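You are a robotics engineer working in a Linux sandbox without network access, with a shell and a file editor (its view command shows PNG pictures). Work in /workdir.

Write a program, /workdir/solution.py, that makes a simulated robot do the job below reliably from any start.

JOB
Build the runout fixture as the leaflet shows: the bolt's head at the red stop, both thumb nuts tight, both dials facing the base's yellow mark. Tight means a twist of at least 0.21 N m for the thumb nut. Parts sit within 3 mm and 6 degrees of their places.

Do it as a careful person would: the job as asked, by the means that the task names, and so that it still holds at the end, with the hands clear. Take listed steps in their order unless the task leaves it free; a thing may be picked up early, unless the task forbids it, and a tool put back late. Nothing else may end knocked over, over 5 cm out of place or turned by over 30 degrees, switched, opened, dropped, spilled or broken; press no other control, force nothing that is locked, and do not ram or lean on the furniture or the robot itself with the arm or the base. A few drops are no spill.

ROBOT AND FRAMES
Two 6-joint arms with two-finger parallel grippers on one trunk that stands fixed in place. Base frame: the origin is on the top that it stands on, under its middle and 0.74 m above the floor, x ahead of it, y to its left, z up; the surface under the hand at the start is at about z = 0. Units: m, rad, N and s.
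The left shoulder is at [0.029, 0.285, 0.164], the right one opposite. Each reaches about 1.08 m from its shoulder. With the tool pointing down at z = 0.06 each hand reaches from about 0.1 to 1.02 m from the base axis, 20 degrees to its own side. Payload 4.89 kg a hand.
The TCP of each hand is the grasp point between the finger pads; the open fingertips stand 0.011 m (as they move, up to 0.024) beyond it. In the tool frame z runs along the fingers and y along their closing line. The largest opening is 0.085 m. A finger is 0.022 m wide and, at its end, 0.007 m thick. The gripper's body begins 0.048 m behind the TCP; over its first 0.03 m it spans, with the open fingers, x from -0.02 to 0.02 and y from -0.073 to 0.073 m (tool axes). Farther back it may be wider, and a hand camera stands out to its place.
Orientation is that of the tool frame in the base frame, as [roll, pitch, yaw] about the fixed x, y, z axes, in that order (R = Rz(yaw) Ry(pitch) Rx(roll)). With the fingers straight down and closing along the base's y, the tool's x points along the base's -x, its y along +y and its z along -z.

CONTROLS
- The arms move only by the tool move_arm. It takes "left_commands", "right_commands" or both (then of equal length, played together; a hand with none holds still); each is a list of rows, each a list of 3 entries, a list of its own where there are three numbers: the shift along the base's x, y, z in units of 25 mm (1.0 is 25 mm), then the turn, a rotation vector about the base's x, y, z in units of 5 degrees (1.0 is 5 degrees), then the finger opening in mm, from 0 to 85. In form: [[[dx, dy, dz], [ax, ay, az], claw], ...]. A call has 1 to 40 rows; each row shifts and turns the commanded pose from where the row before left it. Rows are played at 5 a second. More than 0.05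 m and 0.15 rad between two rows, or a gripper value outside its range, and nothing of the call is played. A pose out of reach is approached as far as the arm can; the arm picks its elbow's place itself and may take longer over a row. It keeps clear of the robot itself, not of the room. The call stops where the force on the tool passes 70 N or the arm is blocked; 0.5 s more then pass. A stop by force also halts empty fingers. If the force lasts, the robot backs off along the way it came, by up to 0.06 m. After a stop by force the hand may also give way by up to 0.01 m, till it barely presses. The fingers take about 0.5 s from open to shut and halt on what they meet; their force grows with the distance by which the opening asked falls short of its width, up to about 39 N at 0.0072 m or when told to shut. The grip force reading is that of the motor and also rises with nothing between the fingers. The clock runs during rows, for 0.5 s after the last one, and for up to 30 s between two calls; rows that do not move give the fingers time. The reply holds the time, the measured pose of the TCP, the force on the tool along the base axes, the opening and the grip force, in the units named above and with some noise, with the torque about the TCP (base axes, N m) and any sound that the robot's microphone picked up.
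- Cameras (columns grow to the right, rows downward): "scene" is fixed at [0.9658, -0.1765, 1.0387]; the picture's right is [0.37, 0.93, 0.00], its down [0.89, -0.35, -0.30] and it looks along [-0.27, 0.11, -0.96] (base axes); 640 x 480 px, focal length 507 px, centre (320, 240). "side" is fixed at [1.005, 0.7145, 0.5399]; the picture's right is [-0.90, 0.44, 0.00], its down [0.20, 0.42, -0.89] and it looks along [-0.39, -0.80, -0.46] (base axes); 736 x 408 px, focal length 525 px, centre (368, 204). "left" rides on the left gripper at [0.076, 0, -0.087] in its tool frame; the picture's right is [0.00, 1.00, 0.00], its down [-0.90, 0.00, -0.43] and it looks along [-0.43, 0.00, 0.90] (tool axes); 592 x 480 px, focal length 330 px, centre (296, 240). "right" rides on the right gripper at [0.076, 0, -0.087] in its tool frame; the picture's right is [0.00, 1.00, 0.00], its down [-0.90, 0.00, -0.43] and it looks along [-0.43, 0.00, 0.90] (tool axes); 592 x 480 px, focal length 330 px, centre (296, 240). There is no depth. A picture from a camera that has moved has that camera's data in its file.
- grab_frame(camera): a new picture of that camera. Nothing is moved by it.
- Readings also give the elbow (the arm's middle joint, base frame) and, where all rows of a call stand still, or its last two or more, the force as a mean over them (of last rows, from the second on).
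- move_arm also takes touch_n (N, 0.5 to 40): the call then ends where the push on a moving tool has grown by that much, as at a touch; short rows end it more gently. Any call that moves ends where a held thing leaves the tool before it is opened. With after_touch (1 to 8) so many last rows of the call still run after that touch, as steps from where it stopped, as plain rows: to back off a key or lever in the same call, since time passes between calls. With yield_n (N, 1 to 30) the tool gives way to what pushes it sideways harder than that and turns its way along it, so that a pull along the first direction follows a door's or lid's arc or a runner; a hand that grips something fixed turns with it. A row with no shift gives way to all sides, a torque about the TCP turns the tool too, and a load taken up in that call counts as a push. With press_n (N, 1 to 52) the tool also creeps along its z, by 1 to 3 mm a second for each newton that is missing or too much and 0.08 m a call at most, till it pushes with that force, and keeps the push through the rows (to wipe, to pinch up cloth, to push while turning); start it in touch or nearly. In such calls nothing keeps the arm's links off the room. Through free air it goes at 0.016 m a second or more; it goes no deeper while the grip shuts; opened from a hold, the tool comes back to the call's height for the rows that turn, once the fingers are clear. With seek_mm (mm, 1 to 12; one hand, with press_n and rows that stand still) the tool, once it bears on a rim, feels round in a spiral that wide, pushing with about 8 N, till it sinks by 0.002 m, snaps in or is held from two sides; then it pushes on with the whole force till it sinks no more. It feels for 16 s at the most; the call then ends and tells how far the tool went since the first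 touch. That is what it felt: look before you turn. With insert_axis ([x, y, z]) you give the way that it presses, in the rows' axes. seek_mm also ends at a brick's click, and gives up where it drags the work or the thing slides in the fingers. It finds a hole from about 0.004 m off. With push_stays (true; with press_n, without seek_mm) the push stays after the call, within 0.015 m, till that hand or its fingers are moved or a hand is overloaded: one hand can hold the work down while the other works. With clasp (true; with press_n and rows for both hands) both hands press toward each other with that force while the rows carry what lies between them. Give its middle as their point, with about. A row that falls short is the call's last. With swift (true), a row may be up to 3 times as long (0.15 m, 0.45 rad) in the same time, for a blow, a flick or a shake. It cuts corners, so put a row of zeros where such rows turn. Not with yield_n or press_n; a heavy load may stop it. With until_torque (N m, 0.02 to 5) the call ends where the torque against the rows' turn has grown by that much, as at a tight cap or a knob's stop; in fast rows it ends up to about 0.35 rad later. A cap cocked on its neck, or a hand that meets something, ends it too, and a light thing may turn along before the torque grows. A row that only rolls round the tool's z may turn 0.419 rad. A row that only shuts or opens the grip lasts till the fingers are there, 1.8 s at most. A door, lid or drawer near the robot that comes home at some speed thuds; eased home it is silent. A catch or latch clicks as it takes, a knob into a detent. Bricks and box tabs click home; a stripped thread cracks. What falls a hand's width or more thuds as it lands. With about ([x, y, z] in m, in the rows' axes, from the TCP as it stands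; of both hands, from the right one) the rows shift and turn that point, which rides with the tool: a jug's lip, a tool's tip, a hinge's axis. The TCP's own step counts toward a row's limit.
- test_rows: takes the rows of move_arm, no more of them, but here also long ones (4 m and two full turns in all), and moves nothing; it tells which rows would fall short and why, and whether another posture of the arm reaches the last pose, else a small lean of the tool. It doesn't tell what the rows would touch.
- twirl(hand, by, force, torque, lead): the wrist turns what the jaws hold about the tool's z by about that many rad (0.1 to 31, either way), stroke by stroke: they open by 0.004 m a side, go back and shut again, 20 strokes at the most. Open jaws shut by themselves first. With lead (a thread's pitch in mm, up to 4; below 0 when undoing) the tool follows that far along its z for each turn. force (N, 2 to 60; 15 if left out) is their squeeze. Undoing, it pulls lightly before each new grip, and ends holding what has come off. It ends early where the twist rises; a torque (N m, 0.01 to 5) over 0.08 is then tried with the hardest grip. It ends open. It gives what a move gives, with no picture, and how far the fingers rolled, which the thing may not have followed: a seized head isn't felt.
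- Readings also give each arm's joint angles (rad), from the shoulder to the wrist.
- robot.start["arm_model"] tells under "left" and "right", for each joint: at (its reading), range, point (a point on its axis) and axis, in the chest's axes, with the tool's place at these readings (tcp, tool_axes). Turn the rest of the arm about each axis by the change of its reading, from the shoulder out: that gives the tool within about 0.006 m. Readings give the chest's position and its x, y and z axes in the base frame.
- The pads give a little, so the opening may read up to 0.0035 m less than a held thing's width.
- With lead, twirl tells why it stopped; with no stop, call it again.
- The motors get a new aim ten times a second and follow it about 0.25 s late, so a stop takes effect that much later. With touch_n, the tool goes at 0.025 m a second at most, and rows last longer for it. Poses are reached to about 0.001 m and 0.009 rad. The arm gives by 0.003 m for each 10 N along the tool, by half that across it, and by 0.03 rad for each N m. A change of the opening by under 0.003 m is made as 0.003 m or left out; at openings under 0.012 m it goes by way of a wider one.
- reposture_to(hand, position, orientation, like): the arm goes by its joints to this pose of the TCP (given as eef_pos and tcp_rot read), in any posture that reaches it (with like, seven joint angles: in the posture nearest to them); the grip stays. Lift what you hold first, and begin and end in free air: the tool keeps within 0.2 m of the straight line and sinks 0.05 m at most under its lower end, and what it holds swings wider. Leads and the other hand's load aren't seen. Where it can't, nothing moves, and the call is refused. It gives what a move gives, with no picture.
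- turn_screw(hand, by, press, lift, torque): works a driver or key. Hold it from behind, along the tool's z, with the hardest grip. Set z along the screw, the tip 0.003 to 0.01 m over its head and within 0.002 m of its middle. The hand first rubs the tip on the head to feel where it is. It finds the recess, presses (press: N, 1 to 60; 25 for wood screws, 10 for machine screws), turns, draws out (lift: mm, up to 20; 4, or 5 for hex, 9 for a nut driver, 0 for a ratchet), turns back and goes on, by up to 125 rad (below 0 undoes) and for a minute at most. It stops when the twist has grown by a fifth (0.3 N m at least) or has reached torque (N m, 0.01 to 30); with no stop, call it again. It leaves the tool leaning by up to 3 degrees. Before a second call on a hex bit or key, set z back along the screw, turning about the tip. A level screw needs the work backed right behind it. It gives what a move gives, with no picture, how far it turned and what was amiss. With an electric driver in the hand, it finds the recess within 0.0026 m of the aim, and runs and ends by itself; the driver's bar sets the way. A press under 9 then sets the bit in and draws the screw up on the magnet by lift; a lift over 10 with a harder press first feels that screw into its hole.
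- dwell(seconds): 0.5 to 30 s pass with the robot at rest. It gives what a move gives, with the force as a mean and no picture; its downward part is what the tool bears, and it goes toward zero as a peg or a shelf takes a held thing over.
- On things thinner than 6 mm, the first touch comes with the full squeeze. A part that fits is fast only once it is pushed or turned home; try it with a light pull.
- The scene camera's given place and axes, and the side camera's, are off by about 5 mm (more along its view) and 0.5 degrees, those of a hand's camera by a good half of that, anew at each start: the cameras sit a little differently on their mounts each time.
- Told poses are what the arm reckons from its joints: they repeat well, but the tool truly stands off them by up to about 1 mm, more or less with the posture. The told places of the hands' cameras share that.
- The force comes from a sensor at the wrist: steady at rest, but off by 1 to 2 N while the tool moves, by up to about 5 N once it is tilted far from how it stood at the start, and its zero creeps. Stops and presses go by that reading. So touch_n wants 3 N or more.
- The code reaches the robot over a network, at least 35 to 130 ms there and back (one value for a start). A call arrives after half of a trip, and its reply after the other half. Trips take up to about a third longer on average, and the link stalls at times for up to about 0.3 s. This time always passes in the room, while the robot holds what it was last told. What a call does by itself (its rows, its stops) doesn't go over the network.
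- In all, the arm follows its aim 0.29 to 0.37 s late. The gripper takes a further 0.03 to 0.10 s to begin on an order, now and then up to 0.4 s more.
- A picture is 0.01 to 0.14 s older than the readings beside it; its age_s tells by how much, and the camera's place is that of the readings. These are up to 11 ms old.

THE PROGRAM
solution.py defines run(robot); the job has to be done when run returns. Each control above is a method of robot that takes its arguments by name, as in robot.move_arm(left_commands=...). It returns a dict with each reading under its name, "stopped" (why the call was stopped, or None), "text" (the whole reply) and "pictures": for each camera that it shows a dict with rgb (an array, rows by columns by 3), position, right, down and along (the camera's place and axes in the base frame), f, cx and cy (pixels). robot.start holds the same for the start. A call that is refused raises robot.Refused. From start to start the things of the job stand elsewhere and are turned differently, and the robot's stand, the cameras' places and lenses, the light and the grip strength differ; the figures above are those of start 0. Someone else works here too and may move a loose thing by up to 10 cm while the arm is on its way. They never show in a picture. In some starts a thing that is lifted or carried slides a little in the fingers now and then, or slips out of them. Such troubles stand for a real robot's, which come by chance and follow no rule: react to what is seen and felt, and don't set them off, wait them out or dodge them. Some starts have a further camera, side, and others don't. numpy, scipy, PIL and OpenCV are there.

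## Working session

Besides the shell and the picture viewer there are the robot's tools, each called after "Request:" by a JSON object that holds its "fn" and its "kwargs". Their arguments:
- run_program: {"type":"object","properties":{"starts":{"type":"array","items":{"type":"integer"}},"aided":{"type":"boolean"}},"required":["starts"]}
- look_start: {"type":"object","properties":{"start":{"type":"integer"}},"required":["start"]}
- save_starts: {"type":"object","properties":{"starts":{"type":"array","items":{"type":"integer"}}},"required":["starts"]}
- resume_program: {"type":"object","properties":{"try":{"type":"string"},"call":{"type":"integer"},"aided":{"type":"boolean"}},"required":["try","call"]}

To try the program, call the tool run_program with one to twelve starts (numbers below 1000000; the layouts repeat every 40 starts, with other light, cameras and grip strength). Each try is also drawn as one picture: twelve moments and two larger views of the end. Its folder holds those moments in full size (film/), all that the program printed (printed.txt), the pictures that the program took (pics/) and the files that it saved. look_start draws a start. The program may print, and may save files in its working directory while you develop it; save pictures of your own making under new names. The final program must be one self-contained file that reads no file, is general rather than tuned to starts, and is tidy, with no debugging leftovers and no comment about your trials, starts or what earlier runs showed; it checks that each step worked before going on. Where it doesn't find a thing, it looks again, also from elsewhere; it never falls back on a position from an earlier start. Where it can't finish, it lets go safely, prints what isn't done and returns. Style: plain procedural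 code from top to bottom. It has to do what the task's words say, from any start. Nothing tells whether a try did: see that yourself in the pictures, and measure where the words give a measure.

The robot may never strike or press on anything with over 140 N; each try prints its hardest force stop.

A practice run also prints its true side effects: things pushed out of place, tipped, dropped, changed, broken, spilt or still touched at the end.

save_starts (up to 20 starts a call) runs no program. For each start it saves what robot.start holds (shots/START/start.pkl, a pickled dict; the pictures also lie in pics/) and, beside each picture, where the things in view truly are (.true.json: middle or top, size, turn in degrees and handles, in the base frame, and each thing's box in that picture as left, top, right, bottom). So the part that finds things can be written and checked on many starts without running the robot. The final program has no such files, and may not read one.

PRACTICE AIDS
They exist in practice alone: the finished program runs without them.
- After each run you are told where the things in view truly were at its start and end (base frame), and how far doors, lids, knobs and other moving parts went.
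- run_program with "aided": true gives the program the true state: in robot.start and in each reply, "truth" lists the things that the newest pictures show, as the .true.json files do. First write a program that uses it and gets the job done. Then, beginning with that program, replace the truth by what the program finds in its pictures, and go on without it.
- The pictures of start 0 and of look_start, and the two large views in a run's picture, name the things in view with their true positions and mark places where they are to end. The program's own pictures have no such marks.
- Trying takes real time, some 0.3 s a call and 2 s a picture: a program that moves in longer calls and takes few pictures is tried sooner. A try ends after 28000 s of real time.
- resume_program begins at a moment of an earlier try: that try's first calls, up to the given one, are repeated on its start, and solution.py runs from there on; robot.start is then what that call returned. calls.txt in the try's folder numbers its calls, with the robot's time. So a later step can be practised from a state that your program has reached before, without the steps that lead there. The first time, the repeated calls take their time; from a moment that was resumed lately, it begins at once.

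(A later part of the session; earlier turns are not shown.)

```bash
cd /workdir && cat src/f_room.py src/g_move.py
```

```text
# ---------------------------------------------------------------- room for the hand and the arm

MAP_LOW, MAP_SIZE = np.array([-0.5, -0.85]), (950, 1700)
MARGINS = (12, 6, 3, 1)


def map_cells(points):
    index = np.clip(np.rint((points[:, :2] - MAP_LOW) / MM).astype(int), 0, np.array(MAP_SIZE) - 1)
    return index[:, 0], index[:, 1]


def room_map(job, *without):
    """The height of the bench at each millimetre, with the things on it widened by each of the margins,
    and points on all that stands high enough to meet an arm."""
    heights, tall = np.zeros(MAP_SIZE, np.float32), [job.clutter, -Z]
    np.maximum.at(heights, map_cells(job.clutter), job.clutter[:, 2])
    heights = cv2.dilate(heights, np.ones((11, 11), np.uint8))
    for other in job.things:
        if other.state != "held" and not any(other is t for t in without):
            points = apply(other.pose, other.model.skin)
            np.maximum.at(heights, map_cells(points), points[:, 2].astype(np.float32))
            tall.append(points[points[:, 2] > 0.03][::11])
    wide = {m: cv2.dilate(heights, cv2.getStructuringElement(cv2.MORPH_ELLIPSE if m > 1 else cv2.MORPH_RECT, (2 * m + 1,) * 2))
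            for m in MARGINS}
    return Record(heights=wide, tall=cKDTree(np.vstack(tall)), shunned=job.shunned, known={})


def headroom(room, points, margin):
    """How far the points could sink before one of them touches."""
    return (points[:, 2] - room.heights[margin][map_cells(points)]).min()


def failures(room, arm, pose):
    """How often something has gone wrong with this hand at, above or below about this pose."""
    gaps = [gap(pose, other) for name, other in room.shunned if name == arm.name]
    return sum(norm(by[:2]) < 0.02 and norm(turn) < 0.35 for by, turn in gaps)


def fingertip(width):
    """How far the fingertips stand beyond the TCP at this opening, in millimetres."""
    return np.sqrt(57.5 ** 2 - (width / 2 - 5.5) ** 2) - 33


@lru_cache(None)
def fingers(opening, shut):
    """The solids that the fingers sweep between two openings (mm), in the tool frame."""
    inner, outer, tip, root = shut / 2, opening / 2, fingertip(shut), fingertip(opening)
    link = [(inner + 1, tip - 38), (7, -85), (70, -92), (max(68, outer + 32), -62), (outer + 32, tip - 45), (outer + 14, tip - 38)]
    return [solid for side in (EYE, spin(Z, 180)) for solid in (
        block((-11, 11), (inner, outer + 7), (root - 37.5, tip), place=side, skin=2.5, pitch=99),
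        block((-9, 9), (inner, outer + 14), (root - 42, tip - 6), place=side, skin=3.5, pitch=99),
        prism(cv2.convexHull(np.float32(link))[:, 0], -19, 19, side @ ALONG_X, skin=5, pitch=99))]


PALM = np.vstack([solid.skin for solid in (
    prism([(22, -48), (-22, -48), (-42, -82), (42, -82)], -20, 20, ALONG_X, skin=5), rod(78, -190, -85, skin=8),
    block((-53, -30), (-14, 14), (-122, -80), skin=5), block((35, 100), (-17, 17), (-120, -78), skin=5))])
HAND_CORNERS = np.vstack([lattice([-20, 20], [-75, 75], [-90, -50]), lattice([-11, 11], [-50, 50], [11]),
                          lattice([-53, 100], [-17, 17], [-120, -78]), lattice([-35, 35], [-35, 35], [-190])]) * MM


@lru_cache(None)
def hand_points(opening, shut):
    return np.vstack([PALM] + [solid.skin for solid in fingers(opening, shut)])


def joint_frames(arm, angles):
    """How each joint has moved the rest of the arm, in the bench frame."""
    frames = [inverse(arm.bench) @ arm.chest]
    for point, axis, turn in zip(arm.points, arm.axes, angles - arm.zero):
        step = frame(turn=axis * turn)
        step[:3, 3] = point - step[:3, :3] @ point
        frames.append(frames[-1] @ step)
    return np.array(frames[1:])


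def joint_lines(arm, frames):
    return (np.einsum("nij,nj->ni", frames[:, :3, :3], arm.points) + frames[:, :3, 3],
            np.einsum("nij,nj->ni", frames[:, :3, :3], arm.axes))


def solve(arm, pose):
    """The joint angles for a tool pose in the arm's usual posture, or None."""
    angles = arm.zero.copy()
    for _ in range(30):
        frames = joint_frames(arm, angles)
        tool = frames[-1] @ arm.tool
        error = np.concatenate(gap(tool, pose))
        points, axes = joint_lines(arm, frames)
        if norm(error) < 2e-3:
            angles[-1] = (angles[-1] + np.pi) % (2 * np.pi) - np.pi
            inside = (angles > arm.ranges[:, 0] + 0.1) & (angles < arm.ranges[:, 1] - 0.1)
            return angles if (inside | (norm(axes) == 0)).all() else None
        if abs(error[3:] @ axes[-1]) > 0.5:
            angles[-1] += error[3:] @ axes[-1]
            continue
        slopes = np.c_[np.cross(axes, tool[:3, 3] - points), axes]
        step = slopes @ np.linalg.solve(slopes.T @ slopes + 1e-4 * np.eye(6), error)
        angles[:-1] = np.clip(angles + step / max(1, abs(step).max() / 0.4), *arm.ranges.T)[:-1]
        angles[-1] += step[-1] / max(1, abs(step).max() / 0.4)
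    return None


def arm_clearance(arm, room, angles):
    """The least distance from the arm's links to the table and the things on it, or from the hand to its own shoulder."""
    frames = joint_frames(arm, angles)
    points, axes = joint_lines(arm, frames)
    elbow = points[3] + (points[1] - points[3]) @ axes[1] * axes[1]
    wrist = points[6] + (points[5] - points[6]) @ axes[6] * axes[6]
    shoulder = points[1] + 0.03 * unit(points[1] - points[0])
    links = [(shoulder, shoulder, 0.065), (points[1], elbow, 0.05), (elbow, points[3], 0.06), (points[3], points[4], 0.045),
             (points[4], points[5], 0.048), (points[5], wrist, 0.048)]
    centres = np.vstack([np.linspace(a, b, 20) for a, b, _ in links])
    outer = np.minimum(room.tall.query(centres)[0], centres[:, 2] - 0.03) - np.repeat([link[2] for link in links], 20)
    inner = norm(apply(frames[-1] @ arm.tool, HAND_CORNERS)[:, None, :2] - np.linspace(points[0], points[1], 6)[:, :2]) - 0.086
    return min(outer.min(), inner.min())


# ---------------------------------------------------------------- moving and looking

DOWN = spin(Y, 180)
GIVE = 0.42 * MM  # how far a pressing hand stays behind its commanded pose, for each newton


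def read(arm, reply):
    arm.told = frame(reply[arm.name + "_eef_pos"], Rotation.from_euler("xyz", reply[arm.name + "_tcp_rot"]).as_rotvec())
    arm.pose = inverse(arm.bench) @ arm.told
    arm.angles = np.array(reply[arm.name + "_joint angles"])
    arm.width = reply[arm.name + "_gripper_width"] / MM
    arm.force = np.array(reply[arm.name + "_wrist_force"])
    arm.torque, arm.squeeze = np.array(reply[arm.name + "_ft_torque"]), reply[arm.name + "_grasp_force"]  # dev


def camera_pose(picture):
    return frame(picture["position"], Rotation.from_matrix(np.c_[picture["right"], picture["down"], picture["along"]]).as_rotvec())


def make_arm(start, name, side):
    """bench: the bench frame as this arm reckons it. aim: its commanded pose. mount: its camera in the tool frame."""
    model = start["arm_model"][name]
    chest = frame(start["chest position"], Rotation.from_matrix(np.transpose(start["chest axes"])).as_rotvec())
    arm = Record(name=name, side=side, bench=EYE, chest=chest, opening=85, load=None, grip=None, parked=False,
                 zero=np.array(model["at"]), ranges=np.array(model["range"]),
                 points=np.array(model["point"]), axes=np.array(model["axis"]),
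                 tool=frame(model["tcp"], Rotation.from_matrix(np.transpose(model["tool_axes"])).as_rotvec()))
    read(arm, start)
    arm.aim = arm.told
    arm.mount = arm.told_mount = inverse(arm.told) @ camera_pose(start["pictures"][name])
    return arm


def move(job, arm, poses, opening=None, stride=40, rest=0, **options):
    """Leads the tool through the poses in rows of at most `stride` mm. Returns why it stopped early, or None."""
    arm.opening = arm.opening if opening is None else opening
    arm.parked = False
    rows = []
    for pose in poses:
        by, turn = gap(arm.aim, arm.bench @ pose)
        count = int(max(norm(by) / (stride * MM), norm(turn) / 0.14)) + 1
        rows += [[(by / count / 0.025).tolist(), (np.degrees(turn) / count / 5).tolist(), float(arm.opening)]] * count
        arm.aim = arm.bench @ pose
    rows += [[[0, 0, 0], [0, 0, 0], float(arm.opening)]] * rest
    for first in range(0, len(rows), 40):
        reply = job.robot.move_arm(**{arm.name + "_commands": rows[first:first + 40]}, **options)
        read(arm, reply)
        if reply["stopped"]:
            break
    trace(job, arm, reply, rows, options)  # dev
    by, turn = gap(arm.aim, arm.told)
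    adrift = reply["stopped"] or "press_n" in options or norm(by) > 4 * MM or norm(turn) > 0.03
    arm.aim = arm.told if adrift else moved(arm.aim, 0.2 * by, 0.2 * turn)
    if "press_n" in options and not reply["stopped"]:
        arm.aim = moved(arm.aim, -GIVE * max(0, arm.force[2]) * Z)
    if arm.load and arm.width < 3:
        part, arm.load = arm.load, None
        part.pose = arm.pose @ inverse(arm.grip)
        raise forget(job, part, "slipped out of the fingers")
    if arm.load and abs(arm.width - arm.grip_width) > 4:
        arm.grip_width = arm.width
        raise Trouble(f"the {arm.load.name} has turned in the fingers")
    return reply["stopped"]


def aimed(arm):
    return inverse(arm.bench) @ arm.aim


def carried_points(arm):
    """The hand's outline, with what it holds, in the tool frame."""
    if arm.load is None:
        return hand_points(round(arm.opening), round(arm.opening))
    return np.vstack([hand_points(round(arm.width), round(arm.width)), apply(inverse(arm.grip), arm.load.model.skin[::3])])


def route(arm, room, target, points):
    """Poses that lead up, across and down to the target, just high enough for the hand and the arm to clear
    everything, and if need be in a bow round the shoulder; none if there is no such way."""
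    end, start = solve(arm, target), aimed(arm)
    if end is None:
        return []
    by = target[:3, 3] - start[:3, 3]
    needed = min(0, *(arm_clearance(arm, room, angles) for angles in (arm.angles, end))) - 2 * MM
    for bow in 0, 0.06, 0.14:
        count = int(max((norm(by[:2]) + 2 * bow) / 0.04, abs(end - arm.angles).max() / 0.13)) + 1
        shares = np.arange(count + 1) / count
        path = [joint_frames(arm, arm.angles + share * (end - arm.angles))[-1] @ arm.tool for share in shares[1:-1]]
        path = [moved(pose, start[:3, 3] + share * by + bow * np.sin(np.pi * share) * X - pose[:3, 3])
                for pose, share in zip([start, *path, target], shares)]
        safe = max(pose[2, 3] - headroom(room, apply(pose, points), 12) for pose in path) + 15 * MM
        for height in safe + np.arange(0, 0.3, 0.04):
            heights = np.interp(shares, (0, 1), (max(height, start[2, 3]), max(height, target[2, 3])))
            across = [moved(pose, (z - pose[2, 3]) * Z) for pose, z in zip(path, heights)]
            postures = (solve(arm, pose) for pose in across[1:-1:2])
            if all(angles is None or arm_clearance(arm, room, angles) > needed for angles in postures):
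                return across[:1] * 2 * int(height > start[2, 3]) + across[1:] + [across[-1], target] * int(height > target[2, 3])
    return []


def go(job, arm, target, opening=None, rest=0):
    points = carried_points(arm)
    if opening is not None:
        points = np.vstack([points, hand_points(opening, opening)])
    poses = route(arm, room_map(job), target, points)
    stopped = move(job, arm, poses, opening, stride=45, rest=rest) if poses else "there is no free way"
    if stopped or norm(gap(arm.pose, target)[0]) > 5 * MM:
        job.shunned.append((arm.name, target))
        raise Trouble(f"the {arm.name} arm did not get there ({stopped or 'it fell short'})")


def park(job, arm):
    go(job, arm, inverse(arm.bench) @ frame([0.3, 0.31 * arm.side, 0.62]) @ DOWN)
    arm.parked = True


def park_both(job):
    for arm in sorted(job.arms, key=lambda arm: arm.parked):
        park(job, arm)


def travel(job, arm, target, opening=None, rest=0):
    """Takes the hand to a pose, once the other arm is out of the way."""
    for other in job.arms:
        if other is not arm and not other.parked:
            park(job, other)
    go(job, arm, target, opening, rest)


def take_view(job, arm):
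    picture = job.robot.grab_frame(camera=arm.name)["pictures"][arm.name]
    told = camera_pose(picture) @ inverse(arm.told_mount)
    told[:3, 3] = arm.told[:3, 3]
    corners = [apply(inverse(arm.mount), solid.corners) for solid in fingers(round(arm.width) + 2, round(arm.width))]
    view = make_view(picture, inverse(arm.bench) @ told @ arm.mount, [c[:, :2] / np.maximum(c[:, 2:], 0.01) for c in corners])
    view.open[-50:] = 0
    view.told = told
    keep_view(job, arm, view)  # dev
    return view


def heading(pose):
    """The tool's turn about the vertical in degrees; at zero the hand camera is on the robot's side of it."""
    return np.degrees(np.arctan2(-pose[0, 1], pose[1, 1]))


def look_from(job, arm, eye, yaw, pitch=0):
    """A view with the camera at that place, or as near to it as the hand and the arm find room; None if they don't."""
    room, points = room_map(job), hand_points(85, 0)
    pose = spin(Z, yaw) @ spin(Y, pitch) @ DOWN
    pose[:3, 3] = eye - pose[:3, :3] @ arm.mount[:3, 3]
    for _ in range(8):
        pose = moved(pose, max(0, 15 * MM - headroom(room, apply(pose, points), 12)) * Z)
        angles = solve(arm, pose)
        if angles is not None and arm_clearance(arm, room, angles) > 3 * MM and not failures(room, arm, pose):
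            travel(job, arm, pose, 85, rest=1)
            return take_view(job, arm)
        pose = moved(pose, 0.025 * unit(np.array([0, 0.1 * arm.side, pose[2, 3]]) - pose[:3, 3]))
    return None


def look_at_base(job, arm, looks):
    views = []
    for yaw, pitch, distance in looks:
        ray = (spin(Z, yaw * arm.side) @ spin(Y, pitch - 15))[:3, 2]
        views.append(look_from(job, arm, BASE_TOP * MM * Z + distance * ray, yaw * arm.side, pitch))
    return [view for view in views if view]


def calibrate_arm(arm, base_views, other_views=()):
    arm.mount, arm.bench, score = calibrate(base_views, [view.told for view in base_views], arm.mount, arm.bench)
    print("calibrated", arm.name, arm.bench[:3, 3], np.concatenate(gap(arm.told_mount, arm.mount)) * 1000, score)  # dev
    arm.pose = inverse(arm.bench) @ arm.told
    for view in [*base_views, *other_views]:
        view.pose = inverse(arm.bench) @ view.told @ arm.mount
    if score < 0.45:
        raise Trouble("the base is not seen clearly")


def sweep(job, arm, aside=0):
    """Views of this arm's half of the table: outward along the back, then inward along the front."""
    looks = ([(-0.02, y, -90) for y in steps(0.13, 0.49, 0.1)] + [(-0.08, 0.42, -30), (0.08, 0.38, 30)]
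             + [(0.16, y, 90) for y in steps(0.01, 0.37, 0.1)[::-1]])
    views = [look_from(job, arm, np.array([x + aside, (y + aside) * arm.side, 0.3]), yaw * arm.side) for x, y, yaw in looks]
    return [view for view in views if view]


def locate_base(job, arm):
    """Finds the base, which fixes the bench frame and the places of the holders."""
    for x, y in (0.45, 0), (0.42, -0.1), (0.42, 0.1), (0.52, 0):
        view = look_from(job, arm, np.array([x, y, 0.47]), 0, 10)
        base, score = find_base(view) if view else (None, 0)
        if score > 0.4:
            job.things = [thing("holder", model, pose, "fixed") for model, pose in HOLDERS]
            for each in job.arms:
                each.bench, each.pose = base, inverse(base) @ each.told
            return
    raise Stuck("the base was not found")


def locate_leaflet(job, arm):
    """Finds the leaflet's stand, and notes where it stood when it was first seen."""
    for x, y, pitch in (0.09, 0, 55), (0.15, 0.08, 55), (0.04, 0.04, 50):
        view = look_from(job, arm, np.array([x, y * arm.side, 0.48]), 0, pitch)
        pose, score = find_leaflet(view) if view else (None, 0)
        if view: note("located", "leaflet", pose, job.leaflet.pose if job.leaflet else EYE, score)  # dev
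        if score > 0.25:
            if job.leaflet is None:
                job.leaflet, job.leaflet_home = thing("leaflet", LEAFLET, pose, "fixed"), pose
                job.things.append(job.leaflet)
            job.leaflet.pose = pose
            return
    raise Trouble("the leaflet is not seen")


def survey(job):
    """Finds the base and the leaflet, calibrates both hand cameras on the base, and finds everything else."""
    if not job.things:
        locate_base(job, job.arms[0])
    views = [take_view(job, job.arms[0])]
    locate_leaflet(job, job.arms[0])
    for arm in job.arms:
        base_views = look_at_base(job, arm, [(0, 0, 0.2), (0, 28, 0.22), (-60, 10, 0.21), (-100, -20, 0.24)])
        own = sweep(job, arm)
        base_views += look_at_base(job, arm, [(100, -20, 0.24), (60, 10, 0.21)])
        calibrate_arm(arm, base_views, own + (views if arm is job.arms[0] else []))
        views += base_views + own
    job.clutter = find_clutter(views)
    identify(job, views)
    job.surveyed = True
```

```bash
cd /workdir && cat src/h_plan.py
```

```text
# ---------------------------------------------------------------- choosing grips

EASY = 3


@lru_cache(None)
def grips(name):
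    """The ways to grip a part: for each turn of the tool in the part's frame, the tool's places, the firmest first."""
    sort, ways = KINDS[name], []
    offsets = lattice([0] if name == "nut" else np.arange(-12, 13, 3), [0], np.r_[-2:6, 6:20:2]) * MM
    for held in sort.holds:
        middle = held.patch.mean(0)
        for lean, flip in lattice(np.arange(0, 360, 7.5), [0, 180] if len(sort.turns) == 1 else [0]):
            turn = held.place @ spin(Y, lean) @ DOWN @ spin(Z, flip)
            local = ((held.patch - middle) @ turn[:3, :3])[None] - offsets[:, None]
            covered, after_sliding = (((abs(local[..., 0]) < 11.1 * MM) & (local[..., 2] < end * MM)).mean(1) for end in (0.1, -6.9))
            costs = held.cost + 2.5 * (1 - covered) + 0.8 * (1 - after_sliding) + 15 * abs(offsets[:, 0]) + 15 * offsets[:, 2]
            origins = middle + (offsets - fingertip(held.width) * MM * Z) @ turn[:3, :3].T
            skin = sort.model.skin[::5] @ turn[:3, :3]
            behind = skin[abs(skin[:, 0] - middle @ turn[:3, 0]) < 35 * MM, 2].min() - origins @ turn[:3, 2]
            places = [(costs[i], moved(turn, origins[i])) for i in np.argsort(costs) if covered[i] > 0.4 and behind[i] > -45 * MM]
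            skin = apply(inverse(places[0][1]), sort.model.skin[::5]) if places else None
            if places and all(depth_in(solid, skin).max() < MM for solid in fingers(held.width + 16, held.width)):
                ways.append(Record(turn=turn, width=held.width, places=places, origins=np.array([p[:3, 3] for _, p in places])))
    return ways


def tilt(pose):
    return np.degrees(np.arccos(np.clip(-pose[..., 2, 2], -1, 1)))


def way_out(pose):
    """The direction nearest to straight up in which open fingers slide off what they held."""
    return unit(Z - pose[2, 1] * pose[:3, 1])


def maybe_free(room, pose, way):
    """A rough test of all the places of one way to grip a part at this pose: where might the hand have room?"""
    key = pose.round(4).tobytes(), id(way)
    if key not in room.known:
        points = hand_points(min(85, way.width + 6), way.width)[::13] @ (pose @ way.turn)[:3, :3].T
        cloud = (apply(pose, way.origins)[:, None] + points).reshape(-1, 3)
        room.known[key] = (cloud[:, 2] > room.heights[1][map_cells(cloud)] + MM).reshape(len(way.origins), -1).all(1)
    return room.known[key]


def hand_ease(room, pose, width):
    """What it costs to have the hand at this pose (more where it is tight), and how far it may open there."""
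    key = pose.round(4).tobytes(), width
    if key not in room.known:
        room.known[key] = np.inf, 0
        for cost, margin, spare in (1.6, 1, 6), (0.8, 3, 8), (0.3, 3, 14), (0, 6, 16):
            points = apply(pose, hand_points(min(85, width + spare), width))
            if headroom(room, points, margin) < 1.4 * MM or headroom(room, points + 20 * MM * way_out(pose), margin) < 0:
                break
            room.known[key] = cost, min(85, width + spare)
    return room.known[key]


def arm_ease(room, pose, arm):
    """What it costs to have the arm at this pose, and its joint angles there."""
    key = pose.round(4).tobytes(), arm.name
    if key not in room.known:
        angles = solve(arm, pose)
        clearance = -1 if angles is None else arm_clearance(arm, room, angles)
        room.known[key] = (np.inf, arm.zero) if clearance < 0 else (
            60 * max(0, 20 * MM - clearance) + max(0, abs(angles[-1]) - 2.6)
            + 20 * max(0, -arm.side * (arm.bench @ pose)[1, 3] - 0.22) + 2 * failures(room, arm, pose), angles)
    return room.known[key]


def reaches(arm, pose):
    return all(solve(arm, moved(pose, height * Z)) is not None for height in (0, 0.08))


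def plan_carry(room, arms, name, pose, goals, extras, most_tilt, limit=np.inf):
    """The easiest way to take a part from a pose to one of the goals, each with its extra cost; None if there is none."""
    starts, goals, options = pose @ np.array(KINDS[name].alike), np.array(goals), []
    for way in grips(name):
        taking, leaving = starts @ way.turn, goals @ way.turn
        ending = np.where(tilt(leaving) < most_tilt + 1, (tilt(leaving) / 50) ** 2 + extras, np.inf)
        for k in np.flatnonzero(tilt(taking) < 65) if ending.min() < np.inf else ():
            turning = np.arccos(np.clip((leaving[:, :3, :3] * taking[k, :3, :3]).sum((1, 2)) / 2 - 0.5, -1, 1))
            for arm in arms:
                least = ((tilt(taking[k]) / 50) ** 2 + 2 * max(0, -arm.side * pose[1, 3])
                         + 0.12 * norm(gap(arm.pose, taking[k])[1]) + ending + 0.12 * turning)
                options.append((least.min() + way.places[0][0], least, way, starts[k], arm))
    best = None
    for lowest, least, way, start, arm in sorted(options, key=lambda option: option[0]):
        for k in np.flatnonzero(maybe_free(room, start, way)) if lowest < limit else ():
            firmness, grip = way.places[k]
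            reach, angles = arm_ease(room, start @ way.places[0][1], arm)
            spent = firmness + reach + 0.12 * max(0, abs(angles - arm.angles).max() - np.pi)
            for end in np.argsort(least):
                if least[end] + spent >= limit:
                    break
                if maybe_free(room, goals[end], way)[k]:
                    there, final = arm_ease(room, goals[end] @ way.places[0][1], arm)
                    cost = least[end] + spent + there + 0.3 * max(0, abs(final - angles).max() - np.pi)
                    tight, opening = hand_ease(room, start @ grip, way.width) if cost < limit else (np.inf, 0)
                    cramped, release = hand_ease(room, goals[end] @ grip, way.width) if cost + tight < limit else (np.inf, 0)
                    if cost + tight + cramped < limit and reaches(arm, start @ grip) and reaches(arm, goals[end] @ grip):
                        best = Record(cost=cost + tight + cramped, arm=arm, start=start, grip=grip, width=way.width,
                                      opening=opening, release=release, goal=goals[end], choice=end)
                        limit = best.cost - 0.03
    return best


def free_spots(room, part):
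    """A few points on the mat with much room about them."""
    space = cv2.distanceTransform(np.uint8(room.heights[3] < (MAT_TOP + 1) * MM), cv2.DIST_L2, 5)
    spots = lattice(*(steps(low + 40, high - 40, 10) for low, high in MAT), [MAT_TOP]) * MM
    worth = np.minimum(space[map_cells(spots)], 70) - 60 * norm(spots - part.pose[:3, 3]) - 30 * abs(spots[:, 1])
    chosen = []
    for spot in spots[np.argsort(-worth)]:
        if len(chosen) < 4 and all(norm(spot - other) > 0.06 for other in chosen + [part.pose[:3, 3]]):
            chosen.append(spot)
    return chosen


def free_places(room, part):
    """Poses for the part at the free spots, in each way that it can lie."""
    sort = KINDS[part.name]
    places = [resting(sort.model, frame(spot) @ spin(Z, yaw) @ frame(turn=turn_between(rest, Z)), MAT_TOP)
              for spot in free_spots(room, part) for rest in sort.rests for yaw in range(0, 360, 30)]
    return [place for place in places if headroom(room, apply(place, sort.model.skin), 6) > -MM]


def plan_step(room, arms, part, goals, most_tilt):
    """The next carry on a part's way to one of the goals: straight there, or to a free place for a new grip.
    With no goals, the part is only to be taken out of the way."""
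    direct = plan_carry(room, arms, part.name, part.pose, goals, 0, most_tilt) if len(goals) else None
    places = [] if direct and direct.cost < EASY + 1 + tilt(direct.goal @ direct.grip) / 30 else free_places(room, part)
    later = np.array([EASY + 5 * (1 - place[2, 2]) * (part.name != "dial") for place in places])
    settled = (later > EASY + 1) | (len(goals) == 0)
    for count in range(25 if places else 0):
        aside = plan_carry(room, arms, part.name, part.pose, places, later + 20 * (count == 24) * ~settled, 60,
                           direct.cost if direct else np.inf)
        if aside is None:
            break
        if settled[aside.choice]:
            aside.final = False
            return aside
        onward = plan_carry(room, arms, part.name, aside.goal, goals, 0, most_tilt)
        later[aside.choice] += max(0, (onward.cost if onward else 12) - 1 - most_tilt / 40)
        settled[aside.choice] = True
    if direct:
        direct.final = True
    return direct
```

```bash
cd /workdir && cat src/i_carry.py
```

```text
# ---------------------------------------------------------------- carrying one part

SINK = [0, 0, -1]
NUT_TORQUE = 0.3
PUSHED = ("dowel", "stop", "column")
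WASHER_DROP = 6
SLIDING = np.eye(6)[[0, 2, 4]]


def close_views(job, arm, point, yaw, height=175):
    """Near views of a point, from both sides and from behind."""
    eyes = apply(frame(point) @ spin(Z, yaw), np.array([(-0.18, -0.37, 1), (-0.18, 0.37, 1), (-0.6, 0, 0.95)]) * height * MM)
    if norm(eyes[1] - arm.pose[:3, 3]) < norm(eyes[0] - arm.pose[:3, 3]):
        eyes = eyes[[1, 0, 2]]
    return [view for view in (look_from(job, arm, eye, yaw) for eye in eyes) if view]


def locate(job, arm, part, yaw):
    """Corrects the poses of a part and of its loose neighbours from near by."""
    views = close_views(job, arm, part.pose[:3, 3], yaw, np.clip(3.4 * part.model.radius / MM, 175, 230) if part.name != "dial" else 175)
    for other in sorted(near(job.things, part.pose[:3, 3], 0.05), key=lambda t: t is part):
        if other is part or other.state == "loose" and len(views_of(views, other.pose[:3, 3])) == 3:
            pose, score = fit_part(other.name, other.pose, views, others_than(job, other), thorough=other is part)
            note("located", other.name, pose, other.pose, score)  # dev
            if score > KINDS[other.name].sure:
                other.pose = pose
            elif other is part:
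                raise forget(job, part, "is not where it was")


def across_ray(view, pose, by):
    return norm(np.cross(by, unit(pose[:3, 3] - view.pose[:3, 3])))


def still_there(job, arm, part):
    """Whether one picture from where the hand is shows the part at its pose."""
    view = take_view(job, arm)
    pose, score = fit(part.model, part.pose, [view], near(others_than(job, part), part.pose[:3, 3], 0.05), (3, 2, 1.5, 1), FLAT)
    note("glance", part.name, pose, part.pose, score)  # dev
    return score > KINDS[part.name].sure - 0.05 and across_ray(view, pose, gap(pose, part.pose)[0]) < 2.2 * MM


def clear_above(room, pose, points, way):
    """The pose drawn back along the way till the points are well above everything."""
    while headroom(room, apply(pose, points), 3) < 8 * MM:
        pose = moved(pose, 2 * MM * way)
    return pose


def height_over(arm, pose):
    return arm.pose[2, 3] - pose[2, 3]


def take(job, part, plan):
    """Grips a part and notes how it looks between the fingers."""
    arm, grasp = plan.arm, plan.start @ plan.grip
    hover = clear_above(room_map(job), grasp, hand_points(plan.opening, 0), way_out(grasp))
    travel(job, arm, hover, plan.opening, rest=1)
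    if not still_there(job, arm, part):
        raise forget(job, part, "has been moved")
    if part.name == "washer":
        move(job, arm, [moved(grasp, -4 * MM * Z)], stride=3, touch_n=4)
    else:
        move(job, arm, [grasp], stride=5, touch_n=6)
    if height_over(arm, grasp) > 2.5 * MM:
        job.shunned.append((arm.name, grasp))
        raise forget(job, part, "could not be reached: the fingers met something")
    move(job, arm, [], 0, rest=2)
    if abs(arm.width - plan.width) > 3.5:
        width = arm.width
        job.shunned.append((arm.name, grasp))
        move(job, arm, [], plan.opening, rest=1)
        raise forget(job, part, f"was missed: the fingers shut to {width:.0f} mm")
    arm.load, arm.grip_width, part.state = part, arm.width, "held"
    arm.grip = plan.grip @ frame(apply(inverse(grasp), arm.pose[:3, 3]) * [1, 0, 1])
    view = take_view(job, arm)
    arm.snapshot = snapshot(view, part.model, view.pose @ inverse(arm.grip @ arm.mount), near(job.things, part.pose[:3, 3], 0.03))


def slid_poses(held, asides, turns):
    return [moved(shift(x, 0, z) @ held, turn=np.radians(turn) * Y) for x, z, turn in lattice(asides, (0, 4, 8), turns)]


def part_in_hand(view, held, look, edge_on):
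    """Where a part is in the tool frame, judging by its look when it was gripped, and how well that fits.
    Of a dial seen edge on only the edges across it count, and it is taken to slide along the fingers alone."""
    asides, freedom = ((0,), SLIDING[1:]) if edge_on else ((0, -4, 4), SLIDING)
    if edge_on:
        look = Record(edges=look.edges[abs(look.edges[:, 3]) > 0.3], solids=[], radius=look.radius)
    best, score = held, fit(look, held, [view], (), (1,), freedom)[1]
    for turns, ways, surer in ((0,), freedom[:-1], 0.06), ((-16, -8, 0, 8, 16), freedom, 0.1):
        pose, rival = best_fit(look, slid_poses(held, asides, turns), [view], freedom=ways)
        if rival > score + surer:
            best, score = pose, rival
    return best, score


def dial_in_hand(view, held):
    """The same for a dial held by its rim, which can also roll between the pads: only its stem and its cap show that."""
    pose, _ = best_fit(DIAL, slid_poses(held, (0, -4, 4), (0, -10, 10)), [view], freedom=SLIDING)
    rolling = np.r_[0, 0, 0, pose[:3, 0]][None]
    rolls = [(*fit(STEM, pose @ spin(X, roll), [view], (), (1.5, 1), rolling), abs(roll)) for roll in range(-15, 16)]
    rolled, score, _ = max(rolls, key=lambda found: found[1] - 0.004 * found[2])
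    pose, score = fit(DIAL, rolled if score > 0.235 else pose, [view], (), (1.5, 1, 1), np.vstack([SLIDING, rolling]))
    return pose if norm(apply(pose, DIAL.corners) - apply(held, DIAL.corners)).max() > 1.5 * MM else held, score - 0.1


def has_slid(job, arm):
    """Looks at the part between the fingers and corrects the grip if it has slid along the pads or turned on them."""
    view, held, dial = take_view(job, arm), inverse(arm.grip), arm.load.name == "dial"
    view.pose = arm.mount
    pose, score = dial_in_hand(view, held) if dial and abs(held[1, 0]) < 0.5 else part_in_hand(view, held, arm.snapshot, dial)
    note("slide", arm.load.name, pose, held, score)  # dev
    if score < 0.2:
        raise Trouble(f"the {arm.load.name} lies askew in the fingers")
    arm.grip = inverse(pose)
    return pose is not held


def let_go(job, arm, opening):
    """Opens the fingers and draws them off."""
    part, here = arm.load, arm.pose
    part.pose, part.state, arm.load = here @ inverse(arm.grip), "loose", None
    move(job, arm, [], opening, rest=2)
    move(job, arm, [clear_above(room_map(job), aimed(arm), hand_points(opening, 0), way_out(here))], stride=12, rest=1)


def lower(job, arm, target):
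    """Lowers the held part till it touches."""
    move(job, arm, [moved(target, -3 * MM * Z)], stride=4, touch_n=4)
    note("lowered", arm.load.name, arm.pose, target, 0)  # dev


def tap_in(job, arm, target, depth):
    """Where a dial's plunger has met the rim of its hole, taps round about till it sinks in. Tells whether it did."""
    for x, y in np.vstack([circle(7, sides=6), circle(14, sides=10)]):
        if height_over(arm, target) < depth - 6 * MM:
            return True
        spot = shift(x, y, 0) @ target
        move(job, arm, [moved(arm.pose, 5 * MM * Z), moved(spot, (height_over(arm, target) + 5 * MM) * Z)], rest=1)
        lower(job, arm, spot)
    return False


def put(job, plan):
    """Lifts the held part, brings it to its goal and lets go once it is felt to be in place."""
    arm, part, room = plan.arm, plan.arm.load, room_map(job)
    depth = -headroom(room, apply(plan.goal, part.model.skin), 1)
    inserted = depth > 4 * MM
    goal = shift(0, 1.8 * (part.name == "bolt" and inserted), 0) @ plan.goal
    move(job, arm, [moved(aimed(arm), 25 * MM * Z)], stride=8)
    for _ in range(5):
        travel(job, arm, moved(clear_above(room, goal @ arm.grip, carried_points(arm), Z), 16 * MM * Z), rest=1)
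        if has_slid(job, arm):
            continue
        if inserted and part.name == "nut" and abs(inverse(arm.grip)[0, 3]) > 2 * MM:
            raise Trouble("the nut is held off its axis")
        target = goal @ arm.grip
        lower(job, arm, target)
        if not inserted or part.name in ("nut", "bolt"):
            break
        if (part.name != "dial" or tap_in(job, arm, target, depth)) and slide_in(job, arm, target, depth):
            break
    else:
        job.shunned.append((arm.name, goal @ arm.grip))
        raise Trouble(f"the {part.name} does not go into its place")
    if inserted and part.name == "nut":
        tighten(job, arm, target)
    if inserted and part.name == "bolt":
        move(job, arm, [moved(plan.goal @ arm.grip, height_over(arm, target) * Z)], rest=1)
    let_go(job, arm, plan.release)
    if inserted and part.name in PUSHED:
        push_home(job, arm, part, plan.goal)


def slide_in(job, arm, target, depth):
    """Presses the held part down, feeling round for the hole where it bears on a rim. Tells whether it went in."""
    mouth, sinking = min(depth - 2.5 * MM, 12 * MM), True
    force = 16 if arm.load.name == "dowel" else 9
    for _ in range(6):
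        before = height_over(arm, target)
        if before < (1.5 * MM if sinking else mouth):
            break
        if sinking:
            move(job, arm, [], rest=8, press_n=force, yield_n=1.5, insert_axis=SINK)
            note("pressed", arm.load.name, arm.pose, target, 0)  # dev
            sinking = before - 4 * MM > height_over(arm, target) > 3 * MM
        else:
            move(job, arm, [], rest=2, press_n=force, seek_mm=5, insert_axis=SINK)
            note("sought", arm.load.name, arm.pose, target, 0)  # dev
            if height_over(arm, target) > before - 4 * MM:
                break
    went_in = height_over(arm, target) < mouth
    move(job, arm, [arm.pose])
    return went_in


def top_press(part, goal, hand):
    """The hand's pose when its shut fingertips rest on the part at its goal."""
    return moved(hand, goal[:3, 3] + (part.model.corners[:, 2].max() + fingertip(0) * MM) * Z - hand[:3, 3])


def push_home(job, arm, part, goal):
    """Presses on the part's top with the shut fingertips till it is at its height."""
    home = top_press(part, goal, aimed(arm))
    move(job, arm, [moved(home, height_over(arm, home) * Z)], 0, rest=1)
    move(job, arm, [home], stride=4, touch_n=4)
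    for force in range(20, 53, 8):
        before = height_over(arm, home)
        move(job, arm, [], rest=7, press_n=force, yield_n=1.5)
        note("pushed", part.name, arm.pose, home, force)  # dev
        if before - 0.3 * MM < height_over(arm, home) < 1.5 * MM:
            break
    part.pose = moved(goal, height_over(arm, home) * Z)
    move(job, arm, [moved(arm.pose, 15 * MM * Z)], 28, stride=12, rest=1)


def twirl(job, arm, by):
    reply = job.robot.twirl(hand=arm.name, by=by, force=15, torque=NUT_TORQUE * (1 if by > 0 else 2), lead=1.5 * np.sign(by))
    read(arm, reply)
    arm.aim = arm.told
    note(f"twirled {reply['fingers rolled']} {reply['stopped']} w{arm.width}", "nut", arm.pose, arm.pose, 0)  # dev
    return reply["stopped"] or ""


def tighten(job, arm, target):
    """Screws the held nut down and notes whether the torque was reached."""
    for _ in range(5):
        stopped = twirl(job, arm, 31)
        if stopped or height_over(arm, target) < -4 * MM:
            break
    arm.load.tight = "torque asked" in stopped


def finish(job, part, plan):
    """Drives home a part that already stands in its place. A nut that went tight too early is first eased back."""
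    arm = plan.arm
    if part.name == "nut":
        take(job, part, plan)
        if part.tight:
            twirl(job, arm, -7)
        tighten(job, arm, plan.goal @ arm.grip)
        let_go(job, arm, plan.release)
    else:
        travel(job, arm, moved(top_press(part, plan.goal, plan.goal @ plan.grip), 25 * MM * Z), 0)
        push_home(job, arm, part, plan.goal)


def is_at(part, goal):
    if KINDS[part.name].round:
        return norm(gap(part.pose, goal)[0]) < 2.6 * MM and abs(part.pose[:3, 2] @ goal[:3, 2]) > np.cos(np.radians(10))
    if part.name == "bolt":
        return norm(gap(part.pose, goal)[0]) < 2.6 * MM and degrees_between(part.pose[:3, 1], goal[:3, 1]) < 5
    misses = [gap(part.pose @ turn, goal) for turn in KINDS[part.name].alike]
    return any(norm(by) < 2.6 * MM and norm(turn) < np.radians(5) for by, turn in misses)


def confirm(job, arm, part, goal):
    """Makes sure by sight where a part lies that has just been let go."""
    if not (is_at(part, goal) and still_there(job, arm, part)):
        locate(job, arm, part, heading(arm.pose))


def carry(job, part, goals, most_tilt=0):
    """Takes a part one step toward one of the goals, or out of the way if there are none. Tells whether it found a way."""
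    drop = shift(0, 0, WASHER_DROP * (part.name == "washer"))
    goals = [drop @ goal for goal in goals]
    plan = plan_step(room_map(job, part), job.arms, part, goals, most_tilt)
    if plan:
        locate(job, plan.arm, part, heading(plan.start @ plan.grip))
        plan = plan_step(room_map(job, part), [plan.arm], part, goals, most_tilt)
    if not plan:
        return False
    print("plan", part.name, plan.arm.name, plan.final, round(plan.cost, 1), tilt(plan.start @ plan.grip).round(), tilt(plan.goal @ plan.grip).round(), plan.width, plan.opening, plan.release, (inverse(plan.grip)[:3, 3] * 1000).round())  # dev
    if plan.final and part.name in (*PUSHED, "nut") and is_started(part.pose, plan.goal):
        finish(job, part, plan)
    else:
        take(job, part, plan)
        put(job, plan)
    if plan.final and part.name == "washer":
        part.pose = plan.goal = inverse(drop) @ plan.goal
    confirm(job, plan.arm, part, plan.goal)
    return True
```

```bash
cd /workdir && cat src/j_job.py src/dev_hooks.py build.py
```

```text
# ---------------------------------------------------------------- the job

MOST_ROUNDS = 100


def loose(job, name=None):
    return [t for t in job.things if name in (None, t.name) and t.state == "loose"]


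def steps_left(job):
    return [(name, goal) for name, goal in STEPS if not any(t.state == "set" and t.pose is goal for t in job.things)]


def tick_off(job):
    """Counts a step as done once its part has been seen in place and, if it is a nut, felt to be tight."""
    for name, goal in steps_left(job):
        for part in [t for t in loose(job, name) if is_at(t, goal) and (t.tight or name != "nut")][:1]:
            part.pose, part.state = goal, "set"
            job.sweeps = 0


def arm_for(job, point):
    return job.arms[int(point[1] > 0)] if abs(point[1]) > 0.1 else min(job.arms, key=lambda arm: arm.parked)


def look_around(job, point, yaw):
    """Looks for the lost parts within a hand's breadth of a point, on the table and on the fixture."""
    arm = arm_for(job, point)
    spot = np.r_[np.clip(point[:2], TABLE_LOW + 0.1, TABLE_HIGH - 0.1), 0]
    views = close_views(job, arm, spot, yaw * arm.side, 270) + close_views(job, arm, spot, (yaw - 90) * arm.side, 270)
    identify(job, views, spot[:2] - 0.16, spot[:2] + 0.16, (0, MAT_TOP, BASE_TOP))
    identify(job, views, np.array([-0.06, -0.17]), np.array([0.06, 0.17]), (42, 56, 70, 112))


def look_everywhere(job, aside):
    views = [view for arm in job.arms for view in sweep(job, arm, aside)]
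    identify(job, views, floors=(0, MAT_TOP, BASE_TOP))


def look_for_lost(job):
    """Makes the next search for a lost part: about the point where it was, or all over the table."""
    (point, variation), *job.searches = job.searches
    if point is None:
        look_everywhere(job, variation)
    else:
        look_around(job, point, variation)
    if not missing(job, job.doubted[-1].name):
        job.searches = []


def inspect(job):
    """Looks again at the fitted parts that no later one covers; one that is out of place counts as loose again."""
    fitted = [t for _, goal in STEPS for t in job.things if t.pose is goal]
    for number, part in enumerate(fitted):
        goal = part.pose
        if all(norm(apply(t.pose, t.model.skin)[:, :2] - goal[:2, 3]).min() > 2 * MM for t in fitted[number + 1:]):
            arm = arm_for(job, goal[:3, 3])
            locate(job, arm, part, 45 * arm.side)
            if is_at(part, goal):
                part.pose = goal
            else:
                part.state = "loose"


def burden(job, part):
    """A loose part that lies over this one, or None."""
    own = apply(part.pose, part.model.skin[::3])
    below = cKDTree(own[:, :2])
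    for other in near(loose(job), part.pose[:3, 3], part.model.radius, part):
        points = apply(other.pose, other.model.skin[::3])
        over = below.query(points[:, :2])[0] < 1.5 * MM
        under = cKDTree(points[:, :2]).query(own[:, :2])[0] < 1.5 * MM
        if over.sum() > 5 and points[over, 2].mean() > own[under, 2].mean() + 2 * MM:
            return other
    return None


def on_base(part):
    return (abs(apply(part.pose, part.model.skin)[:, :2]) < np.array([40, 150]) * MM).all(1).any()


def next_part(job, name, goal):
    """The part to move next and its goals. Dials are stood on their posts first, where they can be gripped from above;
    what lies on the base or on a wanted part is taken out of the way."""
    lying = [dial for dial in loose(job, "dial") if dial.pose[2, 2] < 0.9 and name in ("dowel", "dial")]
    strays = [t for t in loose(job) if t.name != name and on_base(t)]
    part = min(lying or strays or loose(job, name),
               key=lambda t: norm(gap(t.pose, goal)[0]) - t.pose[2, 2] ** 2 + 5 * bool(burden(job, t)) - 2 * on_base(t))
    if burden(job, part):
        return burden(job, part), [], 0
    if lying:
        posts = [home for home in KINDS["dial"].homes if not overlaps("dial", home, others_than(job, part))]
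        return part, [post @ turn for post in posts for turn in (EYE, spin(Z, 180))], 60
    return part, [] if strays else [goal @ turn for turn in KINDS[name].turns], 0


def move_part(job, part, goals, most_tilt):
    """Carries the part or, where the fingers have no room, one of its neighbours."""
    if carry(job, part, goals, most_tilt):
        return
    neighbours = sorted(near(loose(job), part.pose[:3, 3], part.model.radius + 0.05, part),
                        key=lambda t: norm(gap(t.pose, part.pose)[0]) + (t.name == "dial" and t.pose[2, 2] > 0.9))
    for group in [[t] for t in neighbours] + [neighbours]:
        if plan_step(room_map(job, part, *group), job.arms, part, goals, most_tilt) and any(carry(job, t, []) for t in group):
            return
    raise forget(job, part, "leaves no room for the fingers")


def hampered(job, part):
    """Whether the leaflet stands so far to one side that the upper arm might brush it in reaching for the part."""
    arm = job.arms[int((job.arms[0].bench @ job.leaflet.pose)[1, 3] > 0)]
    angles = solve(arm, moved(DOWN, [*part.pose[:2, 3], 0.06]))
    return (abs((arm.bench @ job.leaflet.pose)[1, 3]) > 0.025 and angles is not None and angles[0] * arm.axes[0, 2] * arm.side > 0
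            and arm_clearance(arm, room_map(job, *others_than(job, job.leaflet)), angles) < 25 * MM)


def slide_leaflet(job, by):
    """Pushes the leaflet's stand along the mat's edge with the open fingers, once no part lies in its way."""
    leaflet, way = job.leaflet, np.sign(by)
    for part in loose(job):
        points = apply(inverse(leaflet.pose), apply(part.pose, part.model.skin))
        if ((points[:, 0] < 12 * MM) & (abs(points[:, 1] - by / 2) < 0.26 + abs(by) / 2)).any():
            return move_part(job, part, [], 0)
    arm = job.arms[int(way < 0)]
    beside = leaflet.pose @ LEAN @ shift(-4, -way * 239, 166) @ spin(Y, -90) @ spin(Z, -way * 90)
    before = beside @ shift(0, 0, -60)
    travel(job, arm, before, 85)
    if not move(job, arm, [beside], stride=5, touch_n=6):
        move(job, arm, [moved(beside, (by + way * 15 * MM) * Y)], stride=5, touch_n=12)
        leaflet.pose = moved(leaflet.pose, (arm.pose[1, 3] - beside[1, 3] - way * 15 * MM) * Y)
    move(job, arm, [arm.pose @ shift(15, 0, 0), arm.pose @ shift(15, 0, -60)], stride=10)
    locate_leaflet(job, arm)


def restore_leaflet(job):
    for _ in range(5):
        away = gap(job.leaflet.pose, job.leaflet_home)[0][1] if job.leaflet else 0
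        if abs(away) < 15 * MM:
            return
        slide_leaflet(job, away)
    raise Stuck("the leaflet is not back in its place")


def advance(job, name, goal):
    """Does the next thing that helps this step on."""
    part, goals, most_tilt = next_part(job, name, goal)
    if hampered(job, part):
        slide_leaflet(job, -(job.arms[0].bench @ job.leaflet.pose)[1, 3])
    else:
        move_part(job, part, goals, most_tilt)


def set_down(job, arm):
    """Lays what the hand holds on a free part of the mat, if the grip allows in a way in which it lies still."""
    room, part = room_map(job), arm.load
    part.pose = aimed(arm) @ inverse(arm.grip)
    still = [place @ turn for place in free_places(room, part) for turn in KINDS[part.name].alike]
    as_held = [resting(part.model, moved(part.pose, spot - part.pose[:3, 3]), MAT_TOP) for spot in free_spots(room, part)]
    for places, lift in (still, 0), (as_held, 10):
        poses = [shift(0, 0, lift) @ place @ arm.grip for place in places]
        for pose in sorted((pose for pose in poses if tilt(pose) < 62), key=lambda pose: norm(np.r_[gap(arm.pose, pose)])):
            ease, opening = hand_ease(room, pose, round(arm.width))
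            if ease < 1 and arm_ease(room, pose, arm)[0] < 1.5:
                travel(job, arm, moved(clear_above(room, pose, carried_points(arm), Z), 30 * MM * Z))
                move(job, arm, [moved(pose, -15 * MM * Z)], stride=4, touch_n=4)
                let_go(job, arm, opening)
                return locate(job, arm, part, heading(arm.pose))
    raise Stuck(f"there is no room to lay the {part.name} down")


def recover(job):
    """After a mishap: raises the hand at work and sets down what it holds."""
    for arm in job.arms:
        if not arm.parked and arm.pose[2, 3] < 0.22:
            higher = moved(aimed(arm), min(0.07, 0.22 - arm.pose[2, 3]) * Z)
            move(job, arm, [clear_above(room_map(job), higher, carried_points(arm), Z)], stride=10)
        if arm.load:
            set_down(job, arm)


def work(job):
    """Does one round of work. Tells whether the fixture is finished."""
    tick_off(job)
    left = steps_left(job)
    if len(STEPS) - len(left) >= LAST_STEP: return True  # dev
    if not job.surveyed:
        survey(job)
    elif job.searches:
        lost_at = job.doubted[-1].pose[:3, 3]
        job.disturbed |= job.doubted[-1].state == "held" and (abs(lost_at[:2]) < (0.12, 0.23)).all()
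        look_for_lost(job)
    elif job.disturbed or not left:
        job.disturbed = False
        inspect(job)
        return not steps_left(job)
    elif loose(job, left[0][0]):
        advance(job, *left[0])
    elif job.sweeps < 4:
        job.sweeps += 1
        look_everywhere(job, (0.06, 0.03, -0.03, 0)[job.sweeps - 1])
    else:
        raise Stuck(f"a {left[0][0]} cannot be found")
    checkpoint(job)  # dev
    return False


def build(job):
    """Works through the steps in the leaflet's order, trying again where something goes wrong."""
    shaken = False
    for _ in range(MOST_ROUNDS):
        try:
            if shaken:
                recover(job)
                shaken = False
            if work(job):
                return
        except (Trouble, job.robot.Refused) as trouble:
            print(f"Trying again: {trouble}.")
            setback(job)  # dev
            shaken = True
    raise Stuck("too much went wrong")


def stand_clear(job):
    """Lays down what a hand still holds, puts the leaflet back and draws both arms up."""
    for duty in recover, restore_leaflet, park_both:
        for attempt in range(3):
            try:
                if attempt:
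                    recover(job)
                duty(job)
                break
            except (Trouble, Stuck, job.robot.Refused) as trouble:
                print(f"While clearing up: {trouble}.")


def run(robot):
    job = Record(robot=robot, arms=[make_arm(robot.start, "right", -1), make_arm(robot.start, "left", 1)],
                 things=[], leaflet=None, leaflet_home=None, clutter=np.zeros((0, 3)), surveyed=False,
                 doubted=[], shunned=[], searches=[], sweeps=0, disturbed=False)
    try:
        build(job)
    except Stuck as trouble:
        print(f"Stopped: {trouble}.")
    stand_clear(job)
    finished(job)  # dev
    left = [name for name, _ in steps_left(job)]
    print("Not fitted: " + ", ".join(left) + "." if left else "The fixture is built.")


# ---- development hooks
import pickle as _pickle, base64 as _b64, time as _time, traceback as _tb, builtins as _bi, resource as _res, os as _os
np.set_printoptions(suppress=True, linewidth=220, precision=1)
_S = Record(calls=0, views=[], time=0, truth=None, setbacks=0, log=None, last=None)


def print(*a):
    _S.log = _S.log or open("log.txt", "w")
    line = " ".join(str(x) for x in a)
    _S.log.write(line + "\n"); _S.log.flush()
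    if line.startswith(("Stopped", "Not fitted", "The fix", "END", "Traceback", "While clear")):
        _bi.print(line[-600:])


class _Counted:
    def __init__(self, robot):
        self.robot, self.start, self.Refused = robot, robot.start, robot.Refused

    def __getattr__(self, name):
        def call(**k):
            _S.calls += 1
            r = getattr(self.robot, name)(**k)
            _S.time = r.get("time", _S.time)
            _S.truth = r.get("truth", _S.truth)
            _S.last = r
            return r
        return call


def trace(job, arm, reply, rows, options):
    short = norm(gap(arm.aim, arm.told)[0]) > 4 * MM
    if options or reply["stopped"] or VERBOSE or short:
        extra = reply["text"] if VERBOSE > 1 or "seek_mm" in options or short and not options else ""
        extra = " ".join(l for l in extra.split("\n") if not l.startswith(("left_", "right_", "chest", "time")))
        print(f"  #{_S.calls} t{_S.time:.0f} {arm.name[0]} n{len(rows)} {options} at{arm.pose[:3, 3] * 1000} err{gap(arm.aim, arm.told)[0] * 1000} F{arm.force} T{arm.torque * 100} g{arm.squeeze} w{arm.width:.1f} {reply['stopped'] or ''} {extra}")


def note(what, name, pose, was, score):
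    by, turn = gap(was, pose)
    print(f"  #{_S.calls} t{_S.time:.0f} {what} {name} at{pose[:3, 3] * 1000} d{by * 1000} r{np.degrees(turn)} s{score:.2f}" + (f" up{pose[2, :3]}" if what == "found" else ""))


def _things(job):
    return [(t.name, t.pose, t.state) for t in job.things if t.name != "holder"]


def keep_view(job, arm, view):
    _S.views.append(dict(call=_S.calls, arm=arm.name, told=view.told, f=view.f, centre=view.centre, width=arm.width, grip=arm.grip if arm.load else None,
                         load=arm.load and arm.load.name, bench=arm.bench, mount=arm.mount, things=_things(job), truth=_S.truth))


def checkpoint(job):
    tick_off(job)
    state = dict(calls=_S.calls, things=_things(job), tight=[t.tight for t in job.things if t.name != "holder"], clutter=job.clutter, searches=job.searches,
                 doubted=[(t.name, t.pose, t.state) for t in job.doubted], shunned=job.shunned, home=job.leaflet_home, arms=[{k: v for k, v in vars(a).items() if k != "load"} for a in job.arms])
    _pickle.dump(state, open(f"state{_S.calls}.pkl", "wb"))
    _pickle.dump(_S.views, open("views.pkl", "wb"))
    print(f"CHECKPOINT call {_S.calls} done {len(STEPS) - len(steps_left(job))} t{_S.time:.0f} cpu{_time.process_time():.0f} missing {[n for n in KINDS if missing(job, n)]}")


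def restore(job):
    if not STATE:
        return None
    state = _pickle.loads(_b64.b64decode(STATE))
    _S.calls = state["calls"]
    job.clutter, job.searches, job.shunned = state["clutter"], state.get("searches", []), state.get("shunned", [])
    job.doubted = [thing(n, KINDS[n].model, p, s) for n, p, s in state.get("doubted", [])]
    job.things = [thing("holder", m, p, "fixed") for m, p in HOLDERS] + [thing(n, LEAFLET if n == "leaflet" else KINDS[n].model, p, s) for n, p, s in state["things"]]
    job.arms = [Record(load=None, **a) for a in state["arms"]]
    job.leaflet, job.surveyed = [t for t in job.things if t.name == "leaflet"][0], True
    job.leaflet_home = state.get("home", job.leaflet.pose)
    for t in job.things:
        if t.state == "set":
            t.tight = True
            t.pose = min((g for n, g in STEPS if n == t.name), key=lambda g: norm(gap(g, t.pose)[0]))
    return True


_make_arm, _run, _build, _tighten = make_arm, run, build, tighten


def make_arm(start, name, side):
    return None if STATE else _make_arm(start, name, side)


def build(job):
    if QUICK:
        for name, goal in STEPS:
            if name == "nut":
                goal[2, 3] += 7.5 * MM
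    restore(job)
    _build(job)


def tighten(job, arm, target):
    if not QUICK:
        return _tighten(job, arm, target)
    twirl(job, arm, 5)
    arm.load.tight = True


def setback(job):
    _S.setbacks += 1
    print(f"   (at #{_S.calls} t{_S.time:.0f})")
    if _S.setbacks > MOST_SETBACKS:
        raise Stuck("dev: too many setbacks")


def truths(r, job):
    T = r.get("truth")
    if not T:
        return []
    T = T["things"] if isinstance(T, dict) else T
    back = inverse(job.arms[0].bench)
    yaw = np.degrees(gap(EYE, job.arms[0].bench)[1][2])
    return [(t["name"], apply(back, np.array(t["centre"])) * 1000, t.get("tilt"), round((t.get("yaw") or 0) - yaw)) for t in T if "centre" in t]


def finished(job):
    if "truth" in job.robot.start:
        for t in truths(job.robot.grab_frame(camera="scene"), job):
            print("TRUE", *t)


def run(robot):
    try:
        _run(_Counted(robot))
    except Exception:
        print(_tb.format_exc())
    _pickle.dump(_S.views, open("views.pkl", "wb"))
    print(f"END call {_S.calls} t{_S.time:.0f} cpu{_time.process_time():.0f} setbacks {_S.setbacks} mem {_res.getrusage(0).ru_maxrss // 1000} cores {_os.cpu_count()}")
"""build.py [final] [state=runs/X/stateN.pkl] [last=N] [verbose=N] [extra=file]"""
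import sys,glob,base64,re
a=dict((x.split('=')+[1])[:2] for x in sys.argv[1:])
s=''.join(open(f).read() for f in sorted(glob.glob('/workdir/src/[a-z]_*.py')))
if 'final' in a:
    s=''.join(l for l in s.splitlines(True) if not l.rstrip().endswith('# dev'))
else:
    st=base64.b64encode(open(a['state'],'rb').read()) if 'state' in a else None
    s+=open('/workdir/src/dev_hooks.py').read()+f"\nVERBOSE={a.get('verbose',0)}\nMOST_SETBACKS={a.get('setbacks',4)}\nQUICK={a.get('quick',0)}\nLAST_STEP={a.get('last',99)}\nSTATE={st!r}\n"
    if 'extra' in a: s+=open(a['extra']).read()
compile(s,'solution.py','exec'); open('/workdir/solution.py','w').write(s); print(s.count('\n'),'lines')
```

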